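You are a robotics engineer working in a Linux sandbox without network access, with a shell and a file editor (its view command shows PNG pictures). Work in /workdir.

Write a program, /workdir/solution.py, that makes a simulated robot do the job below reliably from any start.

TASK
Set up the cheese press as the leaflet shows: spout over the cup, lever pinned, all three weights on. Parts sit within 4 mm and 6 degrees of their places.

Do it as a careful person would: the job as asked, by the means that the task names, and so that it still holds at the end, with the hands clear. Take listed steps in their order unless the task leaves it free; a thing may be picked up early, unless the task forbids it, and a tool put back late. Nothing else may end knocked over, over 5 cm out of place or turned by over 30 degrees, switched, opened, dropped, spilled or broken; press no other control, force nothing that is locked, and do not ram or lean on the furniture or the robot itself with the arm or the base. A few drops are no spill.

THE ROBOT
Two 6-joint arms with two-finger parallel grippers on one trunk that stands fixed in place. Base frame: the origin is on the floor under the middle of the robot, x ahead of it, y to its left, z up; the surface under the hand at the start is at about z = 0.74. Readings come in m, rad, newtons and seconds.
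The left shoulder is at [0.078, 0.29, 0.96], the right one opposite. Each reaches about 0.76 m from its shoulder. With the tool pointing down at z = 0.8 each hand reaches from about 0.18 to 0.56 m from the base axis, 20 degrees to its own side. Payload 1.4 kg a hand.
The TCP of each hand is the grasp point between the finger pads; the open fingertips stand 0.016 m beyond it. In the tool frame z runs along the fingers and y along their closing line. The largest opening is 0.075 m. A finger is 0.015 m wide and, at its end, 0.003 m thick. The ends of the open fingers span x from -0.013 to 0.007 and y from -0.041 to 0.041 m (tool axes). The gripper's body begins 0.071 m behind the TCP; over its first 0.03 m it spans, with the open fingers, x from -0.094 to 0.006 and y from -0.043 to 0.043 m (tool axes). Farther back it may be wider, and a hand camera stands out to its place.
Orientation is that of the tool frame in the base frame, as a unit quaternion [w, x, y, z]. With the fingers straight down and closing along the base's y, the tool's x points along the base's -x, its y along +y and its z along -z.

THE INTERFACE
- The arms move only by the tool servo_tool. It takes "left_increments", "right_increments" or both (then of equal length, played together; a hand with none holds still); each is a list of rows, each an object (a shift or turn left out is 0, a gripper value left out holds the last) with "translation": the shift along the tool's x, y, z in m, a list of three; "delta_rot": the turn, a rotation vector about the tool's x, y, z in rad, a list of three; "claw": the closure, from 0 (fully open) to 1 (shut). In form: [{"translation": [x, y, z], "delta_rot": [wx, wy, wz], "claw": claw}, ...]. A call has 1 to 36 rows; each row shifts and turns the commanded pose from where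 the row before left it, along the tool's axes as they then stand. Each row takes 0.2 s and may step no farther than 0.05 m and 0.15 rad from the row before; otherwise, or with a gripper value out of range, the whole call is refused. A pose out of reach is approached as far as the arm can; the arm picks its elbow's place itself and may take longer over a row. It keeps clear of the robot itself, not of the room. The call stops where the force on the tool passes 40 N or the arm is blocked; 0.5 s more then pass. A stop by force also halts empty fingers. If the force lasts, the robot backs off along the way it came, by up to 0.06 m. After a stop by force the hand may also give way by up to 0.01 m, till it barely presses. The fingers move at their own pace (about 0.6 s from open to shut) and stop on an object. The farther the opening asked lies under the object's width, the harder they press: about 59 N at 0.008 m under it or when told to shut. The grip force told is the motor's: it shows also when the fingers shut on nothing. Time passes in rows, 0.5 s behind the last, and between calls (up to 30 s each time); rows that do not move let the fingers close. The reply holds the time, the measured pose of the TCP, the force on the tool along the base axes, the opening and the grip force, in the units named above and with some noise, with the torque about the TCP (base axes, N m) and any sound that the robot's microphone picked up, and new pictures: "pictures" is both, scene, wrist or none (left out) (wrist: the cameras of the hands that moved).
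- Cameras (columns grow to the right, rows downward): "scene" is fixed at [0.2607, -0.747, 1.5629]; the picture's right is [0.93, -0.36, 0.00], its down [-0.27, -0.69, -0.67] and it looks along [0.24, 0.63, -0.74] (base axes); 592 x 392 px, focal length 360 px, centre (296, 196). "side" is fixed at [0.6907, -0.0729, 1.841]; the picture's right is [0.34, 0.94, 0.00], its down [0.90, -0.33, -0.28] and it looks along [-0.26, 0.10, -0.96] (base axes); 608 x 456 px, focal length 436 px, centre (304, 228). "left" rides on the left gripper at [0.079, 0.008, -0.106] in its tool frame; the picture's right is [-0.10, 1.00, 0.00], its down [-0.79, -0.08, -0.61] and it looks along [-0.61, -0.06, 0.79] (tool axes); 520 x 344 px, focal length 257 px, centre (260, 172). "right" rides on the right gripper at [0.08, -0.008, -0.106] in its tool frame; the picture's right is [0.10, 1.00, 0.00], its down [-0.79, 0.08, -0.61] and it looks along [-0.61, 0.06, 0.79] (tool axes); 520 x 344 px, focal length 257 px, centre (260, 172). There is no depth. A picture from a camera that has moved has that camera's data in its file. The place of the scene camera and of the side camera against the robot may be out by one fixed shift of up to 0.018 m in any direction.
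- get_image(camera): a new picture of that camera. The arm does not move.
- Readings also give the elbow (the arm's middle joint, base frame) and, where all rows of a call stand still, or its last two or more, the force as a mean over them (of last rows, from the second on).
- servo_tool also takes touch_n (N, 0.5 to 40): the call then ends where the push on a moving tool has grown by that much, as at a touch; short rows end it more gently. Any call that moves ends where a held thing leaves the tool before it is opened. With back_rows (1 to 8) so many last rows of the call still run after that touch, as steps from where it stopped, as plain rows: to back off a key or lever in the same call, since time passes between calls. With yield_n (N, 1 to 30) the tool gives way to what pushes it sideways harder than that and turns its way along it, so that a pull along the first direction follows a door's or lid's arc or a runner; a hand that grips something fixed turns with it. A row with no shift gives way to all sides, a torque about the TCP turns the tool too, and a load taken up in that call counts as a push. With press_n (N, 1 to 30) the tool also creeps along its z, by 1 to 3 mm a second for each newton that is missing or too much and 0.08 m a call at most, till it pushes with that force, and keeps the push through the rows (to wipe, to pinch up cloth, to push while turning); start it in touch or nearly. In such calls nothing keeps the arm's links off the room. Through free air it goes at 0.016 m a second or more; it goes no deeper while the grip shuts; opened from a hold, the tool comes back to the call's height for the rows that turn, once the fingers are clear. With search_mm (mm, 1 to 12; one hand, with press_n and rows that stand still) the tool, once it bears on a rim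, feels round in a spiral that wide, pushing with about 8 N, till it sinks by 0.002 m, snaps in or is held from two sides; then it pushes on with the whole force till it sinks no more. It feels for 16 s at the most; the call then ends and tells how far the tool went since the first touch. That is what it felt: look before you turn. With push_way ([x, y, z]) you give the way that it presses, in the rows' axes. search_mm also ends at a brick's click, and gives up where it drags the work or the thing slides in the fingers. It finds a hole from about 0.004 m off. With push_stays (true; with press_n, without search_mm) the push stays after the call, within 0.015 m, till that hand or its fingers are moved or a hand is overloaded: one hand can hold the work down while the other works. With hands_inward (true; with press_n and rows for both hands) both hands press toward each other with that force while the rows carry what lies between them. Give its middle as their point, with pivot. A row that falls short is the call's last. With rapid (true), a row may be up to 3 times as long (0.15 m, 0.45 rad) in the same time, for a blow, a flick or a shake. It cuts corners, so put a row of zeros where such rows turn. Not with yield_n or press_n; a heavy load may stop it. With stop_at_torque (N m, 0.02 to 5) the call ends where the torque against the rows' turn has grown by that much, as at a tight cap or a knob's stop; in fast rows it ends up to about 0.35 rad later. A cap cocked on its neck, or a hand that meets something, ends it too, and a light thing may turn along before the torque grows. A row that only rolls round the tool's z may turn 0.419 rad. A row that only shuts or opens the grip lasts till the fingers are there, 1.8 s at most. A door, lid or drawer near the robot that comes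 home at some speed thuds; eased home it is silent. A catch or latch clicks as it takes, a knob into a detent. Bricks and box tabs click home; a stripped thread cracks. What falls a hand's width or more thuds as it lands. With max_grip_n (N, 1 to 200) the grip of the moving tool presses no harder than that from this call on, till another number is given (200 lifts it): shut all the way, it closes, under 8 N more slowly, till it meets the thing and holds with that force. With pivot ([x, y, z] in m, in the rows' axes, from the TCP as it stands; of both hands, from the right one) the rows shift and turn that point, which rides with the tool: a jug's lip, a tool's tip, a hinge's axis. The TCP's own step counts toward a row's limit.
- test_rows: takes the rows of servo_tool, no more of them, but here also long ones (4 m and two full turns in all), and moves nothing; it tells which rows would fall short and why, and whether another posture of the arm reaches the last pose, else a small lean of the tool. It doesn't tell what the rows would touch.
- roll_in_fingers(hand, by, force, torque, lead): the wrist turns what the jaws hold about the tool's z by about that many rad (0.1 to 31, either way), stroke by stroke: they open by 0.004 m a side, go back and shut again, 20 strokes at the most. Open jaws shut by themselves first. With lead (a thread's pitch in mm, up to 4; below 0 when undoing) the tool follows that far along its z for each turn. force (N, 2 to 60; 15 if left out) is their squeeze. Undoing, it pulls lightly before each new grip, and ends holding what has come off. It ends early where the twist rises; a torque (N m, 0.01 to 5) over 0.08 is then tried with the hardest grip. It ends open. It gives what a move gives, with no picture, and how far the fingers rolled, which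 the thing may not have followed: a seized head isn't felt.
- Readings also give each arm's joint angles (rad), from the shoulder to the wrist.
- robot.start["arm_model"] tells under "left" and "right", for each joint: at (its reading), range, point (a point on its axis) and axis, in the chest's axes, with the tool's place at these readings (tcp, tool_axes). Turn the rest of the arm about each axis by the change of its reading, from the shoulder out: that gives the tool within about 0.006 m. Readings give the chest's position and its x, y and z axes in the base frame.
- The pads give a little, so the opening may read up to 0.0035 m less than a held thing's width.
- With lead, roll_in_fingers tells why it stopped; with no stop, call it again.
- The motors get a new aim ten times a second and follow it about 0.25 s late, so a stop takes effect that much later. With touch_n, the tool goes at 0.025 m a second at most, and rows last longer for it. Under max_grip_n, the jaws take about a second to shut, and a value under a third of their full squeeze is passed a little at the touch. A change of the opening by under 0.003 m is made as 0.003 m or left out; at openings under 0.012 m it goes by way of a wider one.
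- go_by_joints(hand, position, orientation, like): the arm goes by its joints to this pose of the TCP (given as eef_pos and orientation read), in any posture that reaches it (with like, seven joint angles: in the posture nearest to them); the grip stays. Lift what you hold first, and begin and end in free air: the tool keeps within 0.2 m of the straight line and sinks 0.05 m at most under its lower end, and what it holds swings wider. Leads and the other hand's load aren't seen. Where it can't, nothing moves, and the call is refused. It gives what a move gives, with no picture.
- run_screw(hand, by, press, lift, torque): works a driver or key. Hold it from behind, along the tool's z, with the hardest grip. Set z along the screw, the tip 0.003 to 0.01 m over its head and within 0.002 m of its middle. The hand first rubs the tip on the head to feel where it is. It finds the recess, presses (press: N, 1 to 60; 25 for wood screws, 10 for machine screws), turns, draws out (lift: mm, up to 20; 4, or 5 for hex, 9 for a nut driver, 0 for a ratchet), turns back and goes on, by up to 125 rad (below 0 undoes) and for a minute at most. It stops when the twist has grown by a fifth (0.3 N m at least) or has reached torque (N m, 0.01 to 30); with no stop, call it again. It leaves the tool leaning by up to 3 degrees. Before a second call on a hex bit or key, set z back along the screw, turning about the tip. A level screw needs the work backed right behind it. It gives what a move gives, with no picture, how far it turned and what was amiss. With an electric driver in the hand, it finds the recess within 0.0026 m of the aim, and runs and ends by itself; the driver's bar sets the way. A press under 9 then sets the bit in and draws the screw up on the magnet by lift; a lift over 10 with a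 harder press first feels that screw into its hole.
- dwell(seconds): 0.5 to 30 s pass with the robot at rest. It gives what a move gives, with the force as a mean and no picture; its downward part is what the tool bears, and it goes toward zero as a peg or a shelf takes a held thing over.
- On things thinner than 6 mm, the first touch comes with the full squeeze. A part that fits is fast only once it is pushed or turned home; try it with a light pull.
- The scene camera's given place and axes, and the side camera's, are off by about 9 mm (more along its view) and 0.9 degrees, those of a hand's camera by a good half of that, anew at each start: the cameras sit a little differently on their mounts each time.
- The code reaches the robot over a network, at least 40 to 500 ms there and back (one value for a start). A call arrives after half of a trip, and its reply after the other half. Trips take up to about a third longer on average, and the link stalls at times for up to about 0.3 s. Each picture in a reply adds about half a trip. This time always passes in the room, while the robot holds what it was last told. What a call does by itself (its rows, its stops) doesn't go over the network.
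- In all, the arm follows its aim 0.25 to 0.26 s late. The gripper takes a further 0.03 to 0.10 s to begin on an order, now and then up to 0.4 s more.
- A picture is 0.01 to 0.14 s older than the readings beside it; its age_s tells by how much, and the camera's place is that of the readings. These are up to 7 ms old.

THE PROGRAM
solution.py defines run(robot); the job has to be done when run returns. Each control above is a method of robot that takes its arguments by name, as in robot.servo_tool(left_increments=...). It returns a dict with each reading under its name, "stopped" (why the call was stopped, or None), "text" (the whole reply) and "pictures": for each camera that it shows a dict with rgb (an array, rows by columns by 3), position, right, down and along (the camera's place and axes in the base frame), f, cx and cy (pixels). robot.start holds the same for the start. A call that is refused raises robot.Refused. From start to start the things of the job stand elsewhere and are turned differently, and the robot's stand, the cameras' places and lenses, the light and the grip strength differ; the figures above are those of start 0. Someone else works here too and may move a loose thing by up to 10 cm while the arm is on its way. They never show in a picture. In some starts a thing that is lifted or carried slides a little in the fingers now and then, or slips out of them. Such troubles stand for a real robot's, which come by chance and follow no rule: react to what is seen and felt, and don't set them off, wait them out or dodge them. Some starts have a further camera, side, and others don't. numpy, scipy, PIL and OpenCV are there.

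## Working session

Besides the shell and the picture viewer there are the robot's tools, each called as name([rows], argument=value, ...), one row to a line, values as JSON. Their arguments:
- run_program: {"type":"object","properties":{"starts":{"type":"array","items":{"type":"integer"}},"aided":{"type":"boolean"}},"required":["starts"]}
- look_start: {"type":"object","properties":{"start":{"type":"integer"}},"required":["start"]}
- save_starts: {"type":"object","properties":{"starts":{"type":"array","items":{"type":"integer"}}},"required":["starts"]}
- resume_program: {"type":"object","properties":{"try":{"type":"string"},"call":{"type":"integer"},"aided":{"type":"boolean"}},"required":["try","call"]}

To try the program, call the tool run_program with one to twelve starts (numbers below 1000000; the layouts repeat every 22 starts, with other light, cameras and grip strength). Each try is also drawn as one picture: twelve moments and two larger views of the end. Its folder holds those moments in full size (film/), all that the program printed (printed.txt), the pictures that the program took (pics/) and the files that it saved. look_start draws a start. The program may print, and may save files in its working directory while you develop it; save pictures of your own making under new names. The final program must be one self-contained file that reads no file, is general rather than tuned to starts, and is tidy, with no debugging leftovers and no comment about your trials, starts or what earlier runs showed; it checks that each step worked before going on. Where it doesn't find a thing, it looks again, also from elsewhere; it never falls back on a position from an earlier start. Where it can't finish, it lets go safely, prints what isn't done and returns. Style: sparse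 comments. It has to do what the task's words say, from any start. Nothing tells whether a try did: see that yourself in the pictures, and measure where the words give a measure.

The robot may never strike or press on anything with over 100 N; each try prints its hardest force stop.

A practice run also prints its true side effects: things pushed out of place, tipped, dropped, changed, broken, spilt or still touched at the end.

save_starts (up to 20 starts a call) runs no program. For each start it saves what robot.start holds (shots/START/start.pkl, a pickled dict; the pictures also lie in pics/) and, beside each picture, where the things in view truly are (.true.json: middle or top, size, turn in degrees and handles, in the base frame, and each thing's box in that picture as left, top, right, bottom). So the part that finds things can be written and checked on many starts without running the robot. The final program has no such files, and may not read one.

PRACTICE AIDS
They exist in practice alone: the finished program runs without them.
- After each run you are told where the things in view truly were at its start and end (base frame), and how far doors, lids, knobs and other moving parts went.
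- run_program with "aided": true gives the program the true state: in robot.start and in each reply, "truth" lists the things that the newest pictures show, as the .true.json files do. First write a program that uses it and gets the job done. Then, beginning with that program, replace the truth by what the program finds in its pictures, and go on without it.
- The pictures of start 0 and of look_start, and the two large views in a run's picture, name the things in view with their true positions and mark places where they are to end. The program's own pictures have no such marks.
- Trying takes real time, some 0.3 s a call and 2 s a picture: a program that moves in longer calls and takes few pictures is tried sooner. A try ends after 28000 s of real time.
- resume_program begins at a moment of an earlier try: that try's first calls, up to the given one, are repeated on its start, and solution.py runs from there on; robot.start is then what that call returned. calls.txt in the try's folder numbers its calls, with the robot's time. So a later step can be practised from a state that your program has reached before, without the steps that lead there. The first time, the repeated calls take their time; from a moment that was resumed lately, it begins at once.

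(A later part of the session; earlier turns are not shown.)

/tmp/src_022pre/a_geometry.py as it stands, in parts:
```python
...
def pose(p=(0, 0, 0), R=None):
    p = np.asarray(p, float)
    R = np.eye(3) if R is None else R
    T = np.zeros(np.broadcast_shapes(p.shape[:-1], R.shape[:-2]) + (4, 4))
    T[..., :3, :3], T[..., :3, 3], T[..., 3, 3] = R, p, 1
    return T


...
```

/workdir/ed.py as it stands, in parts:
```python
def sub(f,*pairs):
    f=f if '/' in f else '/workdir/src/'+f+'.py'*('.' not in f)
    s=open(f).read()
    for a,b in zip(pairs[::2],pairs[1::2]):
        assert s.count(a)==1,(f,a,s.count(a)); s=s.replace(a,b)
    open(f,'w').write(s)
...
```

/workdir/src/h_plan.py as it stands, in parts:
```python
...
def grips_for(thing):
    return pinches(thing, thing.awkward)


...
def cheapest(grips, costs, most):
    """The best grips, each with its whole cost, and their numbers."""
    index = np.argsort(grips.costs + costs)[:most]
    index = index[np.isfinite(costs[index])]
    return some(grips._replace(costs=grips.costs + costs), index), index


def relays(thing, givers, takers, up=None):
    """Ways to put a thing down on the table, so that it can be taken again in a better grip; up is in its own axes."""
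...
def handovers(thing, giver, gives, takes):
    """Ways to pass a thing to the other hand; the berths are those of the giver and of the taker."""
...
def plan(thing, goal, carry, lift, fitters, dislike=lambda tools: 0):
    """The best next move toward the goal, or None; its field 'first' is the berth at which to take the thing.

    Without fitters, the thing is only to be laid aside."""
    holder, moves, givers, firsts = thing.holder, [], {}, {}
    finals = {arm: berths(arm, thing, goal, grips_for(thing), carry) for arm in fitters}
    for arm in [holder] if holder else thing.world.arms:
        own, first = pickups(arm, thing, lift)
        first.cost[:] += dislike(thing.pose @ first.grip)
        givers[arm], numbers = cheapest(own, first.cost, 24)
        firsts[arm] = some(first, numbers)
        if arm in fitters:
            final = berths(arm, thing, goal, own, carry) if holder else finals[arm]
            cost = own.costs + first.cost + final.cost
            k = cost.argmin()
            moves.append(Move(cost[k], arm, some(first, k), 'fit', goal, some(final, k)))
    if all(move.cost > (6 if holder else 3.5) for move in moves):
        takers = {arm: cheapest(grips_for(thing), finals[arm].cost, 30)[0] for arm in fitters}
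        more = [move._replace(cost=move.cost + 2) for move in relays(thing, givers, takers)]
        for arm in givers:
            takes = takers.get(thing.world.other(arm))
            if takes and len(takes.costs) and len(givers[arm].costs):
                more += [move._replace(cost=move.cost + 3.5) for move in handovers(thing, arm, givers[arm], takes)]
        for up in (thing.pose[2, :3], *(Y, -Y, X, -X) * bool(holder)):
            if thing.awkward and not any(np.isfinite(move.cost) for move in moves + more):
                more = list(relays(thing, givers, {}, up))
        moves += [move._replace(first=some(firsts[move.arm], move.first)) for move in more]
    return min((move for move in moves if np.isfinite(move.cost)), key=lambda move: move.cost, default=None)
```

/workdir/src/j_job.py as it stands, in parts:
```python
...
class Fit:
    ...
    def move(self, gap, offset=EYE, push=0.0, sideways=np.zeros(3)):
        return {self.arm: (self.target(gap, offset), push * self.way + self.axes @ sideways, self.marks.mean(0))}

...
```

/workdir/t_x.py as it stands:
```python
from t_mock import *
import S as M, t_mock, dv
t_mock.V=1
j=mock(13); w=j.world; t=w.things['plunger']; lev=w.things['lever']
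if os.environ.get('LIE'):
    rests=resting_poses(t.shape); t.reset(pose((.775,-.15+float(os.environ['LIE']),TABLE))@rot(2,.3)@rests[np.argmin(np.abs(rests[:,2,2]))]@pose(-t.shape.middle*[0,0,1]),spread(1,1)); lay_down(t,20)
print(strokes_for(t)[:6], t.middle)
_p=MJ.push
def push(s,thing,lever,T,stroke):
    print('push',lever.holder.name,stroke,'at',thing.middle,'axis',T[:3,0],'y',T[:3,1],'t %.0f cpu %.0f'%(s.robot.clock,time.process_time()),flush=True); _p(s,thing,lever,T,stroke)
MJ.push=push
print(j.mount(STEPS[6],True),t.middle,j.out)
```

```bash
cd /workdir && cat src/a_geometry.py src/c_world.py src/d_body.py
```

```text
"""Assembles the cheese press with two arms, guided by the hand cameras."""
import functools
import itertools
import math
from collections import namedtuple
from contextlib import suppress

import cv2
import numpy as np
from scipy.linalg import block_diag
from scipy.sparse.csgraph import dijkstra
from scipy.spatial import ConvexHull
from scipy.spatial.distance import cdist
from scipy.spatial.transform import Rotation

MM = 1e-3
DEG = math.pi / 180
TABLE = 0.74
UP = np.array([0.0, 0.0, 1.0])
EYE = np.eye(4)
norm = np.linalg.norm


class Trouble(Exception):
    """A step did not work out."""


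# ---------------------------------------------------------------- geometry

def rot(axis, angle):
    """Poses that turn about a coordinate axis; angle may be an array."""
    angle = np.asarray(angle, float)
    T = np.zeros(angle.shape + (4, 4))
    a, b = (axis + 1) % 3, (axis + 2) % 3
    T[..., axis, axis] = T[..., 3, 3] = 1
    T[..., a, a] = T[..., b, b] = np.cos(angle)
    T[..., b, a] = np.sin(angle)
    T[..., a, b] = -T[..., b, a]
    return T


def pose(p=(0, 0, 0), R=None):
    p = np.asarray(p, float)
    R = np.eye(3) if R is None else R
    T = np.zeros(np.broadcast_shapes(p.shape[:-1], R.shape[:-2]) + (4, 4))
    T[..., :3, :3], T[..., :3, 3], T[..., 3, 3] = R, p, 1
    return T


def shift(x=0.0, y=0.0, z=0.0):
    return pose((x * MM, y * MM, z * MM))


def inv(T):
    R = np.swapaxes(T[..., :3, :3], -1, -2)
    return pose(-(R @ T[..., :3, 3:])[..., 0], R)


def apply(T, P):
    if T.ndim == 2:
        return P @ T[:3, :3].T + T[:3, 3]
    return P @ np.swapaxes(T[..., :3, :3], -1, -2) + T[..., None, :3, 3]


def nudge(twist):
    twist = np.asarray(twist, float)
    return pose(twist[..., :3], Rotation.from_rotvec(twist[..., 3:].copy()).as_matrix())


def twist_of(T):
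    return np.concatenate([T[..., :3, 3], Rotation.from_matrix(T[..., :3, :3].copy()).as_rotvec()], -1)


def turn_of(T):
    return np.arccos(np.clip((T[..., 0, 0] + T[..., 1, 1] + T[..., 2, 2] - 1) / 2, -1, 1))


def skew(v):
    K = np.zeros(np.shape(v)[:-1] + (3, 3))
    K[..., 0, 1], K[..., 0, 2], K[..., 1, 2] = -v[..., 2], v[..., 1], -v[..., 0]
    return K - np.swapaxes(K, -1, -2)


def adjoint(T):
    A = np.zeros((6, 6))
    A[:3, :3] = A[3:, 3:] = T[:3, :3]
    A[:3, 3:] = skew(T[:3, 3]) @ T[:3, :3]
    return A


def unit(v):
    return v / (norm(v, axis=-1, keepdims=True) + 1e-12)


def grid(*axes):
    return np.stack(np.meshgrid(*axes, indexing='ij'), -1).reshape(-1, len(axes)).astype(float)


def between(A, B, n):
    """Poses on the straight way from A to B, without A."""
    return A @ nudge(np.outer(np.arange(1, n + 1) / n, twist_of(inv(A) @ B)))


# -------------------------------------------------------------- kinematics

HALF = math.pi / 2
LOW = np.array([-2.583, -1.536, 0.24, -1.536, 0.035, -2.059])
HIGH = np.array([3.019, 2.059, 3.054, 1.536, 3.107, 2.059])
UPPER, FORE, BEND, DROP = 0.264, math.hypot(0.245, 0.06), math.atan2(0.245, 0.06), 0.074
DOWN = rot(1, math.pi)
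FLANGE = DOWN @ shift(44, 0, 166.3)


def heading(yaw, pitch, roll=0.0):
    """A tool pointing down, pitched forward and yawed, then rolled about its fingers; in degrees."""
    return rot(2, yaw * DEG) @ rot(1, -pitch * DEG) @ DOWN @ rot(2, roll * DEG)


def chain(side, q):
    """The six link frames and the tool frame."""
    q = np.moveaxis(np.asarray(q, float), -1, 0)
    steps = [(shift(60, -300 * side, 960), rot(2, side * q[0])), (shift(20), rot(1, q[1])),
             (shift(z=264), rot(1, q[2] - HALF)), (shift(245, 0, 60), rot(1, q[3] - HALF)),
             (shift(z=-74), rot(0, -side * (q[4] - HALF))), (EYE, rot(2, -side * q[5]))]
    frames, T = [], EYE
    for offset, turn in steps:
        T = T @ offset @ turn
        frames.append(T)
    return frames + [T @ FLANGE]


def joints_for(side, T):
    """Inverse kinematics; toward a pose that is too far away, the arm is all but stretched."""
    W = T @ inv(FLANGE)
    w = W[..., :3, 3] - [0.06, -0.3 * side, 0.96]
    azimuth = np.arctan2(w[..., 1], w[..., 0])
    M = rot(2, -azimuth)[..., :3, :3] @ W[..., :3, :3]
    sway = np.arcsin(np.clip(-M[..., 1, 2], -1, 1))
    pitch = np.arctan2(M[..., 0, 2], M[..., 2, 2])
    roll = np.arctan2(M[..., 1, 0], M[..., 1, 1])
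    r = np.hypot(w[..., 0], w[..., 1]) - 0.02 + DROP * np.sin(pitch)
    z = w[..., 2] + DROP * np.cos(pitch)
    k = np.clip((r * r + z * z - UPPER ** 2 - FORE ** 2) / (2 * UPPER * FORE), -0.99, 0.986)
    fold = np.arccos(k)
    shoulder = np.arctan2(r, z) - np.arctan2(FORE * np.sin(fold), UPPER + FORE * k)
    elbow = fold - BEND + HALF
    return np.stack([side * azimuth, shoulder, elbow, pitch - shoulder - elbow + math.pi,
                     HALF - side * sway, -side * roll], -1)


def hinges(side):
    return zip((2, 1, 1, 1, 0, 2), (side, 1, 1, 1, -side, -side))


def jacobian(side, frames):
    """Twist of the tool, in its own frame, for each joint."""
    back = inv(frames[6])
    return np.stack([sign * adjoint(back @ T)[:, 3 + axis] for T, (axis, sign) in zip(frames, hinges(side))], 1)


def twisting(side, frames, force, point, link=6):
    """The torque that a force at a point of some link puts on each joint."""
    at = frames[link][..., :3, :] @ np.r_[point, 1]
    return np.stack([(j <= link) * sign * (np.cross(at - T[..., :3, 3], force) * T[..., :3, axis]).sum(-1)
                     for j, (T, (axis, sign)) in enumerate(zip(frames, hinges(side)))], -1)


def slack(q):
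    """Distance from the nearest joint limit or singular posture."""
    room = np.minimum(q - LOW, HIGH - q) - [0, 0, 0.21, 0, 0.2, 0]
    ahead = UPPER * np.sin(q[..., 1]) - FORE * np.cos(q[..., 1] + q[..., 2] + BEND) + DROP * np.sin(q[..., 1:4].sum(-1))
    return np.nan_to_num(np.minimum(room.min(-1), 5 * (ahead - 0.03)), nan=-1.0)


# ----------------------------- one Kalman filter over both arms and all things

def spread(mm, degrees):
    return np.diag(np.r_[np.broadcast_to(mm, 3) * MM, np.broadcast_to(degrees, 3) * DEG] ** 2)


class Frame:
    """A pose that rides on a parent frame; six states hold its error."""

    def __init__(self, world, local, cov, parent=None):
        self.world, self.local, self.parent = world, local, parent
        self.slot = world.reserve(cov)
        world.frames.append(self)

    @property
    def pose(self):
        return self.parent.pose @ self.local if self.parent else self.local

    def sway(self):
        """Twist of this frame for each state of the filter."""
        J = adjoint(inv(self.local)) @ self.parent.sway() if self.parent else np.zeros((6, len(self.world.cov)))
        J[:, self.slot] += np.eye(6)
        return J

    def sway_against(self, other):
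        return self.sway() - adjoint(inv(self.pose) @ other.pose) @ other.sway() if other else self.sway()

    def doubt(self, other=None):
        J = self.sway_against(other)
        return J @ self.world.cov @ J.T

    def correct(self, step):
        self.local = self.local @ nudge(step[self.slot])

    def remap(self, J):
        F = np.eye(J.shape[1])
        F[self.slot] = J
        self.world.cov = F @ self.world.cov @ F.T

    def loosen(self, cov, axes=None):
        """Allows for a motion, given along the axes of another pose."""
        if axes is not None:
            A = adjoint(inv(self.pose) @ axes)
            cov = A @ cov @ A.T
        self.world.cov[self.slot, self.slot] += cov

    def attach(self, parent):
        self.remap(self.sway_against(parent))
        self.local, self.parent = inv(parent.pose) @ self.pose if parent else self.pose, parent

    def reset(self, local, cov, parent=None):
        self.world.cov[self.slot] = self.world.cov[:, self.slot] = 0
        self.world.cov[self.slot, self.slot] = cov
        self.local, self.parent = local, parent


class Thing(Frame):
    def __init__(self, world, name, kind):
        super().__init__(world, EYE, spread(1, 1))
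        self.name, self.kind, self.shape = name, kind, SHAPES[kind]
        self.known = self.fitted = self.awkward = False
        self.share, self.votes = None, 0.0
        self.turns = rot(1 if kind == 'pin' else 2, np.linspace(0, 2 * math.pi, SYMMETRY.get(kind, 1), endpoint=False))

    @property
    def middle(self):
        return apply(self.pose, self.shape.middle)

    @property
    def holder(self):
        return self.parent if isinstance(self.parent, Arm) else None

    @property
    def reversed(self):
        """Whether the pictures speak for its lying end for end."""
        return self.votes < -8

    def unsettle(self, mm, degrees):
        self.loosen(spread(mm, degrees), pose(self.middle))


LINK_MASSES = [(1, (0, 0, 0.13), 1.3), (2, (0.12, 0, 0.055), 1.0), (3, (0.02, 0, -0.05), 0.85), (6, (-0.04, 0, -0.1), 0.6)]
PLAYING, PLAY = [0, 4], np.array([0.14, 0.09]) * DEG
STIFFNESS = np.array([80, 80, 80, 10, 10, 10])
FRICTION, TURNABOUT = np.array([2, 7, 3.5, 4, 6, 3]) * 1e-3, 0.003
DRIFT = spread(0.85, 0.14)


class Arm(Frame):
    """The true tool frame: joint offsets, backlash, sag, a shifted and leaning foot, and a drifting rest."""

    def __init__(self, world, name, start):
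        super().__init__(world, EYE, DRIFT)
        self.name, self.side = name, 1 if name == 'right' else -1
        self.play, self.drag, self.held, self.q = np.zeros(2), np.zeros(6), None, None
        frames = chain(self.side, np.delete(start[name + '_joint angles'], 2))
        self.foot, self.rest = pose(frames[0][:3, 3]), self.torques(frames)
        self.errors = np.r_[np.zeros(6), PLAY * 0.75, 0.8e-3, 0.4e-3, 4e-3, 0, 0, 0, 0, -0.5 * DEG, 0]
        L = np.diag(np.r_[np.array([0.5, 0.6, 0.9, 3.8, 2.2, 3.8]) * DEG, PLAY / 3, 0.4e-3, 1.2e-3, 3e-3,
                          [6 * MM] * 3, 0.3 * DEG, 0.5 * DEG, 0])
        L[11:14, :6] = -frames[6][:3, :3] @ jacobian(self.side, frames)[:3] @ L[:6, :6]
        self.error_slot = world.reserve(L @ L.T)
        self.read(start)
        self.command, self.lead, self.barred = self.reading, np.zeros(6), []
        self.home = joints_for(self.side, pose((0.29, -0.44 * self.side, 1.03)) @ heading(0, 10))
        picture = start['pictures'][name]
        axes = Rotation.from_matrix(np.c_[picture['right'], picture['down'], picture['along']]).as_matrix()
        mount = inv(chain(self.side, self.q)[6]) @ pose(picture['position'], axes)
        self.camera = Frame(world, mount, spread((3.5, 3.5, 6.5), 0.35), self)
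        self.lens = picture['f'], np.array([picture['cx'], picture['cy']]) - 0.5, np.array(picture['rgb'].shape[1::-1])
        logs = np.log(cv2.blur(picture['rgb'], (7, 7))[::4, ::4].reshape(-1, 3) + 4.0)
        green = logs[:, 1] - np.maximum(logs[:, 0], logs[:, 2] + 0.1)
        self.table = np.median(logs[green > np.percentile(green, 85)], 0).astype(np.float32)

    def read(self, reply, passed=()):
        q = np.delete(reply[self.name + '_joint angles'], 2)
        frames = chain(self.side, q)
        w, x, y, z = reply[self.name + '_orientation']
        told = pose(reply[self.name + '_eef_pos'], Rotation.from_quat([x, y, z, w]).as_matrix())
        trust = np.array([3.5] * 3 + [0.7] * 3)
        J = jacobian(self.side, frames) * trust[:, None]
        q = q + np.linalg.solve(J.T @ J + np.eye(6), J.T @ (trust * twist_of(inv(frames[6]) @ told)))
        for step in np.diff(passed, axis=0):
            self.drag = np.clip(self.drag + step / FRICTION, -1, 1)
        if self.q is not None:
            self.travel([np.where(np.abs(p - q) > 0.012, p, np.nan) for p in passed] + [q])
        self.q, self.width = q, reply[self.name + '_width']
        self.reading = chain(self.side, q)[6]
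        self.refresh()

    def travel(self, path):
        last, length = self.q, 0.0
        for q in path:
            q = np.where(np.isnan(q), last, q)
            self.play = np.clip(self.play - (q - last)[PLAYING] / PLAY, -1, 1)
            last, length = q, length + norm(q - last)
        keep = math.exp(-length / 1.5)
        self.local = nudge(keep * twist_of(self.local))
        self.world.cov[self.slot] *= keep
        self.world.cov[:, self.slot] *= keep
        self.loosen((1 - keep ** 2) * DRIFT + spread(0.12, 0.03))

    def load(self, frames):
        """The torques that bear the held thing."""
        if not self.held:
            return np.zeros(6)
        return twisting(self.side, frames, 9.81 * MASS[self.held.kind] * UP, apply(self.held.local, self.held.shape.centre))

    def torques(self, frames):
        """Gravity's torque on the three joints that bear most of it."""
        own = sum(twisting(self.side, frames, -9.81 * mass * UP, at, link) for link, at, mass in LINK_MASSES)
        return (own - self.load(frames))[1:4]

    def aim(self, q, force=np.zeros(3), point=np.zeros(3)):
        """The poses to command so that the soft joints come to the postures q, bear the load and push with a force."""
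        frames, drags = chain(self.side, q), [self.drag]
        for step in np.diff(np.vstack([self.q, q]), axis=0):
            drags.append(np.clip(drags[-1] + step / TURNABOUT, -1, 1))
        torques = self.load(frames) + twisting(self.side, frames, force, point)
        return chain(self.side, q + torques / STIFFNESS + FRICTION * np.reshape(drags[1:], q.shape))[6]

    def refresh(self):
        self.gains = np.eye(6, 11)
        self.gains[PLAYING, [6, 7]] = self.play
        self.gains[[1, 2, 3], [8, 9, 10]] = self.torques(chain(self.side, self.q)) - self.rest
        self.offset = self.gains @ self.errors[:11]
        self.lean = self.foot @ nudge(self.errors[11:]) @ inv(self.foot)
        self.links = self.frames(self.q)
        self.tool = self.links[6] @ self.local

    def frames(self, q):
        return [self.lean @ T for T in chain(self.side, q + self.offset)]

    def solve(self, T):
        """Joint readings at which the tool truly stands at T."""
        return joints_for(self.side, inv(self.lean) @ T @ inv(self.local)) - self.offset

    @property
    def emptied(self):
        return self.width < max(self.gripped - 6 * MM, self.gripped / 2)

    @property
    def parked(self):
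        return np.abs(self.q - self.home).max() < 0.1

    @property
    def pose(self):
        return self.tool

    def sway(self):
        J = super().sway()
        J[:, self.error_slot] = np.c_[jacobian(self.side, self.links) @ self.gains, adjoint(inv(self.tool) @ self.foot)]
        return J

    def correct(self, step):
        super().correct(step)
        self.errors = self.errors + step[self.error_slot]
        self.refresh()


MASS = {'cup': 0.02, 'pan': 0.08, 'mold': 0.14, 'follower': 0.05, 'post': 0.09, 'bar': 0.09, 'plunger': 0.02,
        'lever': 0.05, 'pin': 0.04, 'spindle': 0.04, 'weight': 0.2}
SYMMETRY = {'cup': 24, 'mold': 24, 'follower': 24, 'post': 2, 'bar': 2, 'plunger': 2, 'pin': 6, 'spindle': 24, 'weight': 24}
NAMES = ['base', 'leaflet', 'bar', 'mold', 'pan', 'follower', 'lever', 'rack', 'post', 'cup', 'weight 1', 'weight 2',
         'weight 3', 'plunger', 'spindle', 'pin']  # in the order of searching: what a thing may be mistaken for comes first


class World:
    def __init__(self, start):
        self.cov, self.frames = np.zeros((0, 0)), []
        self.left, self.right = self.arms = [Arm(self, name, start) for name in ('left', 'right')]
        self.things = {name: Thing(self, name, name.split()[0]) for name in NAMES}
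        self.base = self.things['base']
        self.random, self.top = np.random.default_rng(0), None

    def reserve(self, cov):
        n = len(self.cov)
        self.cov = np.pad(self.cov, (0, len(cov)))
        self.cov[n:, n:] = cov
        return slice(n, len(self.cov))

    def known(self):
        return [thing for thing in self.things.values() if thing.known]

    def other(self, arm):
        return self.left if arm is self.right else self.right

    def learn(self, frame, other, information, gradient):
        """Takes in a measurement of the frame's twist against another frame, or against the room."""
        def relative():
            return inv(other.pose) @ frame.pose if other else frame.pose

        before, total = relative(), np.zeros(len(self.cov))
        for _ in range(4):
            J = frame.sway_against(other)
            across = self.cov @ J.T
            gain = across @ np.linalg.inv(np.eye(6) + information @ J @ across)
            step = gain @ (gradient - information @ (twist_of(inv(before) @ relative()) - J @ total)) - total
            total += step
            for each in self.frames:
                each.correct(step)
            if np.abs(step).max() < 0.004:
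                break
        self.cov = self.cov - gain @ information @ across.T
        self.cov = (self.cov + self.cov.T) / 2

    def assume(self, frame, other, T, cov):
        """Takes in that the frame stands at the pose T, as nearly as cov says in its own axes."""
        information = np.linalg.inv(cov)
        self.learn(frame, other, information, information @ twist_of(inv(frame.pose) @ T))


# ------------------------------------------- the robot's own room, as spheres

def beads(a, b, radius, n):
    return np.c_[np.linspace(a, b, n), np.full(n, radius)] * MM


FINGER = Shape(Block([(7, 0, 15), (-8, 0, 13.5), (7, 2, 14), (8, 6.3, -15), (8, 0, -15), (-28, 0, -15)], BLACK),
               Block([(8, 6.3, -15), (8, 0, -15), (-28, 0, -15), (9.5, 19.5, -51), (9.5, 19.5, -71), (9.5, 0, -71),
                      (-66, 0, -71), (-66, 19.5, -71)], BLACK), box((-94, 9), (-36, 20), (-95, -70), BLACK))
FINGER_OUTLINE = np.array([(-40, 0, -35), (-7.9, 0, 13.2), (5.2, 0, 14.7), (6.9, 2.1, 13.4), (8, 6.3, -15.1),
                           (9.7, 19.5, -51.1)]) * MM
FINGER_BEADS = np.concatenate([beads((front - r, r, z), (back + r, r, z), r, n) for z, r, front, back, n in [
    (14.5, 1.5, 6, -11, 5), (10.5, 2, 7.5, -13, 5), (5.5, 2.5, 7.5, -14, 5), (0, 3, 7.5, -18, 5), (-6, 4, 8, -23, 5),
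    (-13, 5, 8, -29, 5), (-22, 6.5, 9, -36, 5), (-32, 8, 9, -45, 5), (-44, 10.5, 10, -56, 4), (-58, 13, 10, -80, 5),
    (-78, 12, 10, -96, 5)]])
HAND_BEADS = np.concatenate([beads((-10, y, -86), (-78, y, -86), 21, 4) for y in (-28, 0, 28)] + [
    beads((-44, 0, -112), (-44, 0, -166), 42, 3), beads((10, 0, -122), (55, 0, -116), 15, 3),
    beads((82, -7, -109), (82, 7, -109), 19, 2)])
ARM_BEADS = [(1, beads((0, 0, 60), (0, 0, 264), 46, 5)), (2, beads((20, 0, 50), (245, 0, 60), 42, 6)),
             (3, beads((0, 0, -10), (35, 0, -74), 44, 3))]
SHELF = Shape(box((-110, 160), 435, (785, 880), DARK), rod(45, (0, 1700), DARK, shift(-40)))
HAND = np.r_[FINGER_BEADS, FINGER_BEADS * [1, -1, 1, 1], HAND_BEADS]
SPREADING = np.outer(np.repeat((0.5, -0.5, 0), (len(FINGER_BEADS), len(FINGER_BEADS), len(HAND_BEADS))), (0, 1, 0))
RADII = np.concatenate([b[:, 3] for _, b in ARM_BEADS] + [HAND[:, 3]])
LINKS, WIDEST = len(RADII) - len(HAND), 0.075
GIRTH = RADII + 0.016 * (np.arange(len(RADII)) < LINKS)  # as the robot's guard has the arms


def hand_beads(T, width):
    return apply(T, HAND[:, :3] + np.multiply.outer(width, SPREADING))


def body_beads(frames, width):
    """Centres of the spheres of a whole arm; those of the links come first."""
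    return np.concatenate([apply(frames[link], b[:, :3]) for link, b in ARM_BEADS] + [hand_beads(frames[6], width)], -2)


def finger_poses(T, width):
    return [T @ np.diag([1.0, side, 1, 1]) @ pose((0, width / 2, 0)) for side in (1, -1)]
```

```bash
cd /workdir && python - <<'E'
from ed import *
sub('h_plan', """        for up in (thing.pose[2, :3], *(Y, -Y, X, -X) * bool(holder)):
            if thing.awkward and not any(np.isfinite(move.cost) for move in moves + more):
                more = list(relays(thing, givers, {}, up))
""", """        if thing.awkward and not any(np.isfinite(move.cost) for move in moves + more):
            more = list(relays(thing, givers, {}, thing.pose[2, :3]))
            if holder and not fitters and not any(np.isfinite(move.cost) for move in more):
                from_above = np.where(grips_for(thing).poses[:, 2, 2] < -0.7, 0, np.inf)
                more = list(handovers(thing, holder, givers[holder], cheapest(grips_for(thing), from_above, 30)[0]))
""")
E
grep -n "return aside and holder" src/j_job.py; export OMP_NUM_THREADS=1 OPENBLAS_NUM_THREADS=1; LIE=0 timeout 500 python t_x.py 2>&1 | tail
```

```text
438:        return aside and holder and not thing.holder
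[[-0.11 -0.07  0.  ]
 [-0.07 -0.04  0.  ]
 [-0.03 -0.02  0.  ]] [ 0.78 -0.15  0.75]
push right [-0.11 -0.07  0.  ] at [ 0.78 -0.15  0.75] axis [ 0.31  0.04 -0.95] y [0.94 0.13 0.31] t 87 cpu 27
push right [-0.04 -0.02  0.  ] at [ 0.74 -0.17  0.75] axis [ 0.31  0.02 -0.95] y [0.95 0.05 0.31] t 106 cpu 31
True [ 0.26 -0.28  0.78] ['ASIDE plunger', 'take lev r 0', 'down lev r 14', 'take lev l 43', 'take lev r 64', 'SEEK plunger', 'SEEK plunger', 'ASIDE lever', 'take lev l 127', 'down lev l 152', 'take plu r 175', 'down plu r 189']
```

```bash
cd /workdir && cat src/e_vision.py
```

```text
# ------------------------------------------------------------------- vision

class Eye:
    """A hand camera at some pose, and what stands in its way."""

    def __init__(self, world, arm, tool, width):
        self.world, self.arm = world, arm
        self.f, self.centre, self.size = arm.lens
        self.pose = tool @ arm.camera.local
        self.fingers = finger_poses(tool, width)
        other = world.other(arm)
        self.beads = body_beads(other.links, other.width)

    def pixels(self, P):
        return self.centre + self.f * P[..., :2] / np.maximum(P[..., 2:], 1e-3)

    def rays(self, rows_columns):
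        uv = rows_columns[:, ::-1]
        return np.c_[(uv - self.centre) / self.f, np.ones(len(uv))] @ self.pose[:3, :3].T

    def ground(self, rows_columns):
        D = self.rays(rows_columns)
        return self.pose[:2, 3] + D[:, :2] * (TABLE - self.pose[2, 3]) / np.minimum(D[:, 2:], -0.01)

    def shows(self, P, screens):
        """Indices of the points that are in the picture and not behind anything."""
        C = apply(inv(self.pose), P)
        uv, eye = self.pixels(C), self.pose[:3, 3]
        index = np.flatnonzero((C[:, 2] > 0.03) & (uv > 4).all(1) & (uv < self.size - 5).all(1))
        for shape, T, grow in screens:
            near = index[self.grazes(P[index], apply(T, shape.middle)[None], shape.radius)]
            if len(near):
                back = inv(T)
                index = np.setdiff1d(index, near[shape.hides(apply(back, P[near]), apply(back, eye), grow)], True)
        return index[~self.grazes(P[index], self.beads, RADII + 2 * MM)]

    def grazes(self, P, centres, radii):
        eye = self.pose[:3, 3]
        ray, off = P - eye, centres - eye
        length, along = (ray * ray).sum(1)[:, None], ray @ off.T
        t = np.clip(along / length, 0, 1)
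        return ((off * off).sum(1) - 2 * t * along + t * t * length < radii ** 2).any(1)

    def screens(self, without=None):
        return ([(FINGER, T, 1.2 * MM) for T in self.fingers] + [(SHELF, EYE, 0.0)]
                + [(t.shape, t.pose, 0.3 * MM) for t in self.world.known() if t is not without])

    def sight(self, shape, T, screens, most=260):
        return Sight(self, shape, T, screens + [(shape, T, -0.2 * MM)], most)


class Sight:
    """The edges of one shape that one camera should see."""

    def __init__(self, eye, shape, T, screens, most):
        self.eye, self.shape, self.T, self.screens = eye, shape, T, screens
        self.M = inv(eye.pose) @ T
        rows, weight, rim = shape.features(inv(self.M)[:3, 3])
        self.rows, self.weight, self.rim = rows, weight, rim
        stride = max(1, len(rows) // (3 * most))
        index = np.arange(0, len(rows), stride)
        index = index[eye.shows(apply(T, rows[index, 0]), screens)]
        if len(index) > most:
            stride *= len(index) / most
            index = index[np.linspace(0, len(index) - 1, most).astype(int)]
        self.rows, self.rim = rows[index], rim[index]
        self.length = np.minimum(self.project(np.zeros(6))[3] * stride, 12)
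        self.weight = weight[index] * self.length

    def motion(self, P, z):
        """Pixels of points of the shape, and how they move with its twist."""
        M = self.M @ nudge(z)
        C = apply(M, P)
        D = np.zeros((len(P), 2, 3))
        D[:, 0, 0] = D[:, 1, 1] = 1
        D[:, :, 2] = -C[:, :2] / C[:, 2:]
        D = D * (self.eye.f / C[:, 2])[:, None, None] @ M[:3, :3]
        return self.eye.pixels(C), np.concatenate([D, -D @ skew(P)], 2)

    def project(self, z):
        uv, J = self.motion(self.rows[:, 0], z)
        along = (J[:, :, :3] @ self.rows[:, 1, :, None])[..., 0]
        normal = unit(along[:, ::-1] * [-1, 1])
        out = (J[:, :, :3] @ self.rows[:, 2:].sum(1)[:, :, None])[..., 0]
        normal *= np.where((normal * out).sum(1) < 0, -1, 1)[:, None]
        return uv, normal, J, norm(along, axis=1) * STEP

    def rates(self, z):
        uv, normal, J, _ = self.project(z)
        return uv, normal, (normal[:, None] @ J)[:, 0]

    def bare(self, z):
        """The share of the shape's surface at which the picture shows only the table."""
        P = apply(self.T @ nudge(z), self.shape.skin)
        P = P[self.eye.shows(P, self.screens[:-1])]
        u, v = self.eye.pixels(apply(inv(self.eye.pose), P)).round().astype(int).T
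        return self.eye.green()[v, u].sum() / (len(P) + 25)


class View(Eye):
    """A picture that was taken."""

    def __init__(self, world, arm, picture):
        super().__init__(world, arm, arm.tool, arm.width)
        self.rgb = picture['rgb']
        self.image = cv2.GaussianBlur(self.rgb.astype(np.float32), (0, 0), 0.6)
        self.painted = None

    def labels(self):
        """The tint of each pixel, judged against the table's."""
        if self.painted is None:
            r, g, b = np.moveaxis(np.log(self.image + 4) - self.arm.table, -1, 0)
            red, blue = r - g, b - g
            grey, wood = (blue > 0.07) & (red < 0.32), (red > 0.6) | (red > 0.44) & (blue + 1.1 * red > 0.34)
            burnt = (self.image[..., 0] > 205) & (self.image[..., 2] > 140)
            self.painted = np.select(
                [(red < 0.09) & (np.abs(blue + 0.03) < 0.15) & (g < 0.6) & ~burnt, blue - red > 0.3, grey & (g < -0.12), grey,
                 burnt, blue + 1.1 * red < 0.05, (red > 0.32) & (g < -0.3), wood],
                [GREEN, BLUE, BLACK, WHITE, PALE, BRASS, DARK, RED], PALE).astype(np.uint8)
        return self.painted

    def green(self):
        return cv2.erode(np.uint8(self.labels() == GREEN), np.ones((5, 5), np.uint8))

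    @functools.lru_cache(5)
    def edge_maps(self):
        """Edge strength in eight directions, at three degrees of blur."""
        gx, gy = (cv2.Sobel(self.image, cv2.CV_32F, *d) / 8 for d in ((1, 0), (0, 1)))
        xx, yy, xy = (np.einsum('ijk,ijk->ij', a, b) for a, b in ((gx, gx), (gy, gy), (gx, gy)))
        power = [np.sqrt(np.maximum(c * c * xx + s * s * yy + 2 * c * s * xy, 0))
                 for c, s in ((math.cos(a), math.sin(a)) for a in np.arange(8) * math.pi / 8)]
        strength, maps = [np.clip((power[k] - 1.7 * power[k - 4] - 3) / 15, 0, 1) for k in range(8)], {}
        for r in (1, 3, 6):
            disc = cv2.getStructuringElement(cv2.MORPH_ELLIPSE, (2 * r + 1,) * 2)
            wide = [cv2.GaussianBlur(cv2.dilate(s, disc), (0, 0), 0.7 * r) for s in strength]
            layers = np.stack([m - 0.7 * cv2.blur(m, (41, 41)) for m in wide]).astype(np.float16)
            maps[r] = np.pad(layers, ((0, 0), (1, 1), (1, 1)), constant_values=0.1)
        return maps

    def nearest_edge(self, uv, normal, reach):
        """Offset of the likeliest edge along each normal, and how clear it is."""
        d = np.arange(-reach - 1.5, reach + 1.6, 0.5)
        profile = 0
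        for side in (-1, 0, 1):
            X = ((uv + side * normal[:, ::-1] * [1, -1])[:, None] + d[:, None] * normal[:, None]).astype(np.float32)
            profile = profile + cv2.remap(self.image, X[..., 0], X[..., 1], cv2.INTER_LINEAR,
                                          borderMode=cv2.BORDER_REPLICATE) / 3
        G = norm(profile[:, 4:] - profile[:, :-4], axis=2) / 2
        d, middle = d[3:-3], G[:, 1:-1]
        peak = (middle >= G[:, :-2]) & (middle > G[:, 2:]) & (middle > 4.5)
        merit = peak * np.minimum(middle, 25) * np.exp(-(d / reach) ** 2)
        i, j = np.arange(len(uv)), merit.argmax(1)
        a, b, c = G[i, j], G[i, j + 1], G[i, j + 2]
        offset = d[j] + 0.25 * np.clip((a - c) / np.minimum(a - 2 * b + c, -1e-6), -1, 1)
        return offset, (merit.max(1) > 0) * np.minimum(b / 14, 1)


def about_middle(shape, T, cov):
    """A covariance along the room's axes at the shape's middle, as one of its own twist."""
    A = adjoint(inv(T) @ pose(apply(T, shape.middle)))
    return A @ cov @ A.T


def root(cov):
    values, vectors = np.linalg.eigh(cov)
    return vectors * np.sqrt(np.maximum(values, 0))


def anneal(sights, cov, random, tries=3000):
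    """The twist within cov that lays the edges best onto those in the pictures."""
    L, total = root(cov), sum(s.weight.sum() for s in sights)
    picks = [random.choice(len(s.rows), max(1, int(160 * s.weight.sum() / total)), p=s.weight / s.weight.sum())
             for s in sights]

    def linear(x):
        for s, i in zip(sights, picks):
            uv, normal, J, _ = s.project(L @ x)
            way = np.round(np.arctan2(normal[i, 1], normal[i, 0]) * 8 / math.pi).astype(int) % 8
            yield s.eye, uv[i] - J[i] @ L @ x, way, J[i].reshape(-1, 6) @ L

    def score(X, blur):
        merit = -0.5 * (X * X).sum(1)
        for view, uv, way, J in parts:
            U = np.clip(uv + (X @ J.T).reshape(len(X), -1, 2) + 1.5, 0, view.size + 1).astype(int)
            merit += 0.6 * view.edge_maps()[blur][way, U[..., 1], U[..., 0]].sum(1, dtype=np.float32)
        return merit

    parts = list(linear(np.zeros(6)))
    J = np.concatenate([p[3] for p in parts])
    _, gain, axes = np.linalg.svd(J / math.sqrt(len(J) / 2), full_matrices=False)
    X = 1.2 * random.standard_normal((int(tries * np.clip(gain[0] / 10, 0.2, 4)), 6))
    for blur, pixels, keep in ((6, 4, 150), (6, 3, 100), (3, 2, 60), (3, 1.5, 40), (1, 1, 20), (1, 0.6, 10)):
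        if blur < 6 or gain[0] > 4:
            X = X[np.argsort(-score(X, blur))[:keep]]
            if gain[0] > 10 and blur == 3:
                parts = list(linear(X[0]))
            Y = np.repeat(X, 600 // keep, 0)
            X = np.r_[X, Y + (random.standard_normal(Y.shape) * np.minimum(pixels / (gain + 1e-9), 0.5)) @ axes]
    return L @ X[score(X, 1).argmax()]


EDGE_TRUST, SWELL = 0.3, 0.2


def align(sights, cov, z, mean=np.zeros(6)):
    """Refines a twist on the nearest edges; also gives its information and the share of edges found.

    A seventh unknown lets the whole outline swell or shrink a little, as it does with blur and shade."""
    z, mean, cov = np.r_[z, 0], np.r_[mean, 0], block_diag(cov, 1)
    for reach in (3.5, 2.5, 2, 2):
        found = []
        for s in sights:
            uv, normal, A = s.rates(z[:6])
            A = np.c_[A, s.rim * np.hypot(SWELL, SWELL * MM * norm(A[:, :3], axis=1))]
            offset, clear = s.eye.nearest_edge(uv + z[6] * A[:, 6:] * normal, normal, reach)
            found.append((A, offset + A @ z, clear * s.weight))
        A, target, weight = (np.concatenate(column) for column in zip(*found))
        for _ in range(3):
            miss = target - A @ z
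            W = EDGE_TRUST * weight / (1 + (miss / (0.4 * reach)) ** 2) ** 2
            information, gradient = A.T @ (A * W[:, None]), A.T @ (W * target)
            z = mean + cov @ np.linalg.solve(np.eye(7) + information @ cov, gradient - information @ mean)
    hits, tied = weight * np.exp(-(target - A @ z) ** 2), information[:6, 6] / (information[6, 6] + 1)
    return (z[:6], information[:6, :6] - np.outer(tied, information[6, :6]), gradient[:6] - tied * gradient[6],
            hits.sum() / sum(s.weight.sum() for s in sights))


def blur_of(sight, cov):
    """How far, in pixels, the edges may be from where they are expected."""
    A = sight.rates(np.zeros(6))[2]
    return math.sqrt(np.average(((A @ cov) * A).sum(1), weights=sight.weight))


Match = namedtuple('Match', 'share absent information gradient')


def match(view, thing, cov):
    """How a thing fits a picture near where it is expected; None if too little of it is in view."""
    sight, z = view.sight(thing.shape, thing.pose, view.screens(thing)), np.zeros(6)
    if sight.weight.sum() < 40:
        return None
    if blur_of(sight, cov) > 1.3:
        z = anneal([sight], cov, view.world.random)
        moved = view.sight(thing.shape, thing.pose @ nudge(z), sight.screens[:-1])
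        if moved.weight.sum() < 40:
            return None
        sight.rows, sight.weight, sight.rim = moved.rows, moved.weight, moved.rim
    z, information, gradient, share = align([sight], cov, z)
    absent = sight.bare(z) > (0.3 if thing.kind == 'pan' else 0.06) or share < 0.12 and sight.weight.sum() > 120
    return Match(share, absent, information, gradient)


SLIPS = (0.03, 0.1), (0.3, 0.3), (1, 0.33)
END_FOR_END, GOOD_SHARE = rot(2, math.pi), 0.55


def track(view, thing, slip=None, content=0.35, least=0.35):
    """Updates the filter from one thing in one picture. True: seen, False: not there, None: can't tell.

    The farther it would have slipped, the better it has to fit there."""
    camera = view.arm.camera
    view.pose, view.fingers = camera.pose, finger_poses(view.arm.tool, view.arm.width)
    cov = thing.doubt(camera)
    best, thing.share, slipped = match(view, thing, cov), 0.0, 0
    for scale, gain in SLIPS if best and slip is not None else ():
        if best.absent or best.share < min(content, 0.95 - gain):
            other = match(view, thing, cov + scale * slip)
            if other and not other.absent and other.share > (0.5 if best.absent else max(0.62, best.share + gain)):
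                best, slipped = other, scale
    if slipped:
        thing.loosen(slipped * slip)
    if best:
        thing.share = best.share
    if not best or best.absent or best.share < least:
        return False if best and best.absent else None
    floor = about_middle(thing.shape, thing.pose, spread(2.5, 1) if thing.kind in ('rack', 'leaflet') else spread(0.15, 0.06))
    damping = np.linalg.inv(np.eye(6) + best.information @ floor)
    view.world.learn(thing, camera, damping @ best.information, damping @ best.gradient)
    return True


def edge_votes(sight):
    """For each edge sample, how much the picture speaks for it or against it."""
    if not len(sight.rows):
        return np.zeros(0)
    offset, clear = sight.eye.nearest_edge(*sight.rates(np.zeros(6))[:2], 2)
    return sight.weight * (clear * np.exp(-offset ** 2 / 1.5) - 0.4)


def holes_agree(view, lever):
    """How much better the lever's holes fit a picture as it is thought to lie than end for end."""
    votes = []
    for T in (lever.pose, lever.pose @ END_FOR_END):
        sight = view.sight(lever.shape, T, view.screens(lever), 3000)
        hole = (np.abs(np.abs(sight.rows[:, 0, 0]) - 0.1455) < 0.006) & (np.abs(sight.rows[:, 1, 0]) < 0.999)
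        votes.append(edge_votes(sight) @ hole)
    return votes[0] - votes[1]


def follow_spout(view, pan):
    """Turns the pan to where a picture shows its spout, if that is missing where it should be."""
    def votes(turn):
        T = pan.pose @ turn
        return edge_votes(Sight(view, SPOUT, T, view.screens(pan) + [(pan.shape, T, -0.2 * MM)], 100)).sum()

    if votes(EYE) < -8:
        turn = max(rot(2, np.arange(-90, 91, 1.5) * DEG), key=votes)
        if votes(turn) > 18:
            pan.local = pan.local @ turn
            pan.unsettle(0, (0, 0, 2))


def finger_slip(thing):
    A = adjoint(inv(thing.local))
    return A @ spread((6, 1, 6), (3, 12, 3)) @ A.T


def regain(view, thing):
    """Looks whether a held thing has slid or swung far, or the base has been shifted with all it bears."""
    local, cov, best = thing.local, view.world.cov.copy(), (max(0.6, thing.share + 0.2), None)
    if thing.holder:
        slides = pose(grid(np.arange(-45, 46, 15), (0,), np.arange(-45, 46, 15)) * MM)
        starts, slip = np.r_[rot(1, np.array([20, -20, 40, -40, 60, -60, 85, -85]) * DEG), slides] @ local, finger_slip(thing)
        pads = grid((-8 * MM, 2 * MM), (thing.holder.width / 2,), (-8 * MM, 0, 10 * MM))
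        starts = starts[gaps_to(thing.shape, EYE, apply(inv(starts), pads), 0) < 5 * MM]
    else:
        x, y, yaw = grid(np.arange(-0.1, 0.11, 0.04), np.arange(-0.1, 0.11, 0.04), (-0.35, 0, 0.35)).T
        starts, slip = local @ pose(np.c_[x, y, 0 * x]) @ rot(2, yaw), spread((15, 15, 0.2), (0.1, 0.1, 7))
    for thing.local in starts:
        found = match(view, thing, thing.doubt(view.arm.camera) + slip)
        if found and not found.absent and found.share > best[0]:
            best = found.share, thing.local
    if best[1] is not None:
        thing.local = best[1]
        thing.loosen(slip)
        if track(view, thing, least=0.6):
            return True
    thing.local, view.world.cov = local, cov
    return False


class Jaws:
    """The outline of the open fingers, as a shape."""

    def __init__(self, width):
        rows = np.concatenate([edge_rows(stations(a, b), unit(b - a), UP, UP)
                               for a, b in zip(FINGER_OUTLINE, FINGER_OUTLINE[1:])])
        rows[:, 0, 1] += width / 2
        self.rows = np.r_[rows, rows * [1, -1, 1]]

    def features(self, eye):
        return self.rows, np.full(len(self.rows), 0.7), np.zeros(len(self.rows), bool)


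def find_mount(view):
    """Learns from the fingers how the camera sits on the hand."""
    arm = view.arm
    sight = Sight(view, Jaws(arm.width), arm.tool, [], 260)
    cov = arm.doubt(arm.camera)
    z = anneal([sight], 2.5 * cov, view.world.random, 8000)
    z, information, gradient, share = align([sight], cov, z)
    if share > 0.6:
        view.world.learn(arm, arm.camera, information, gradient)
    return share > 0.6
```

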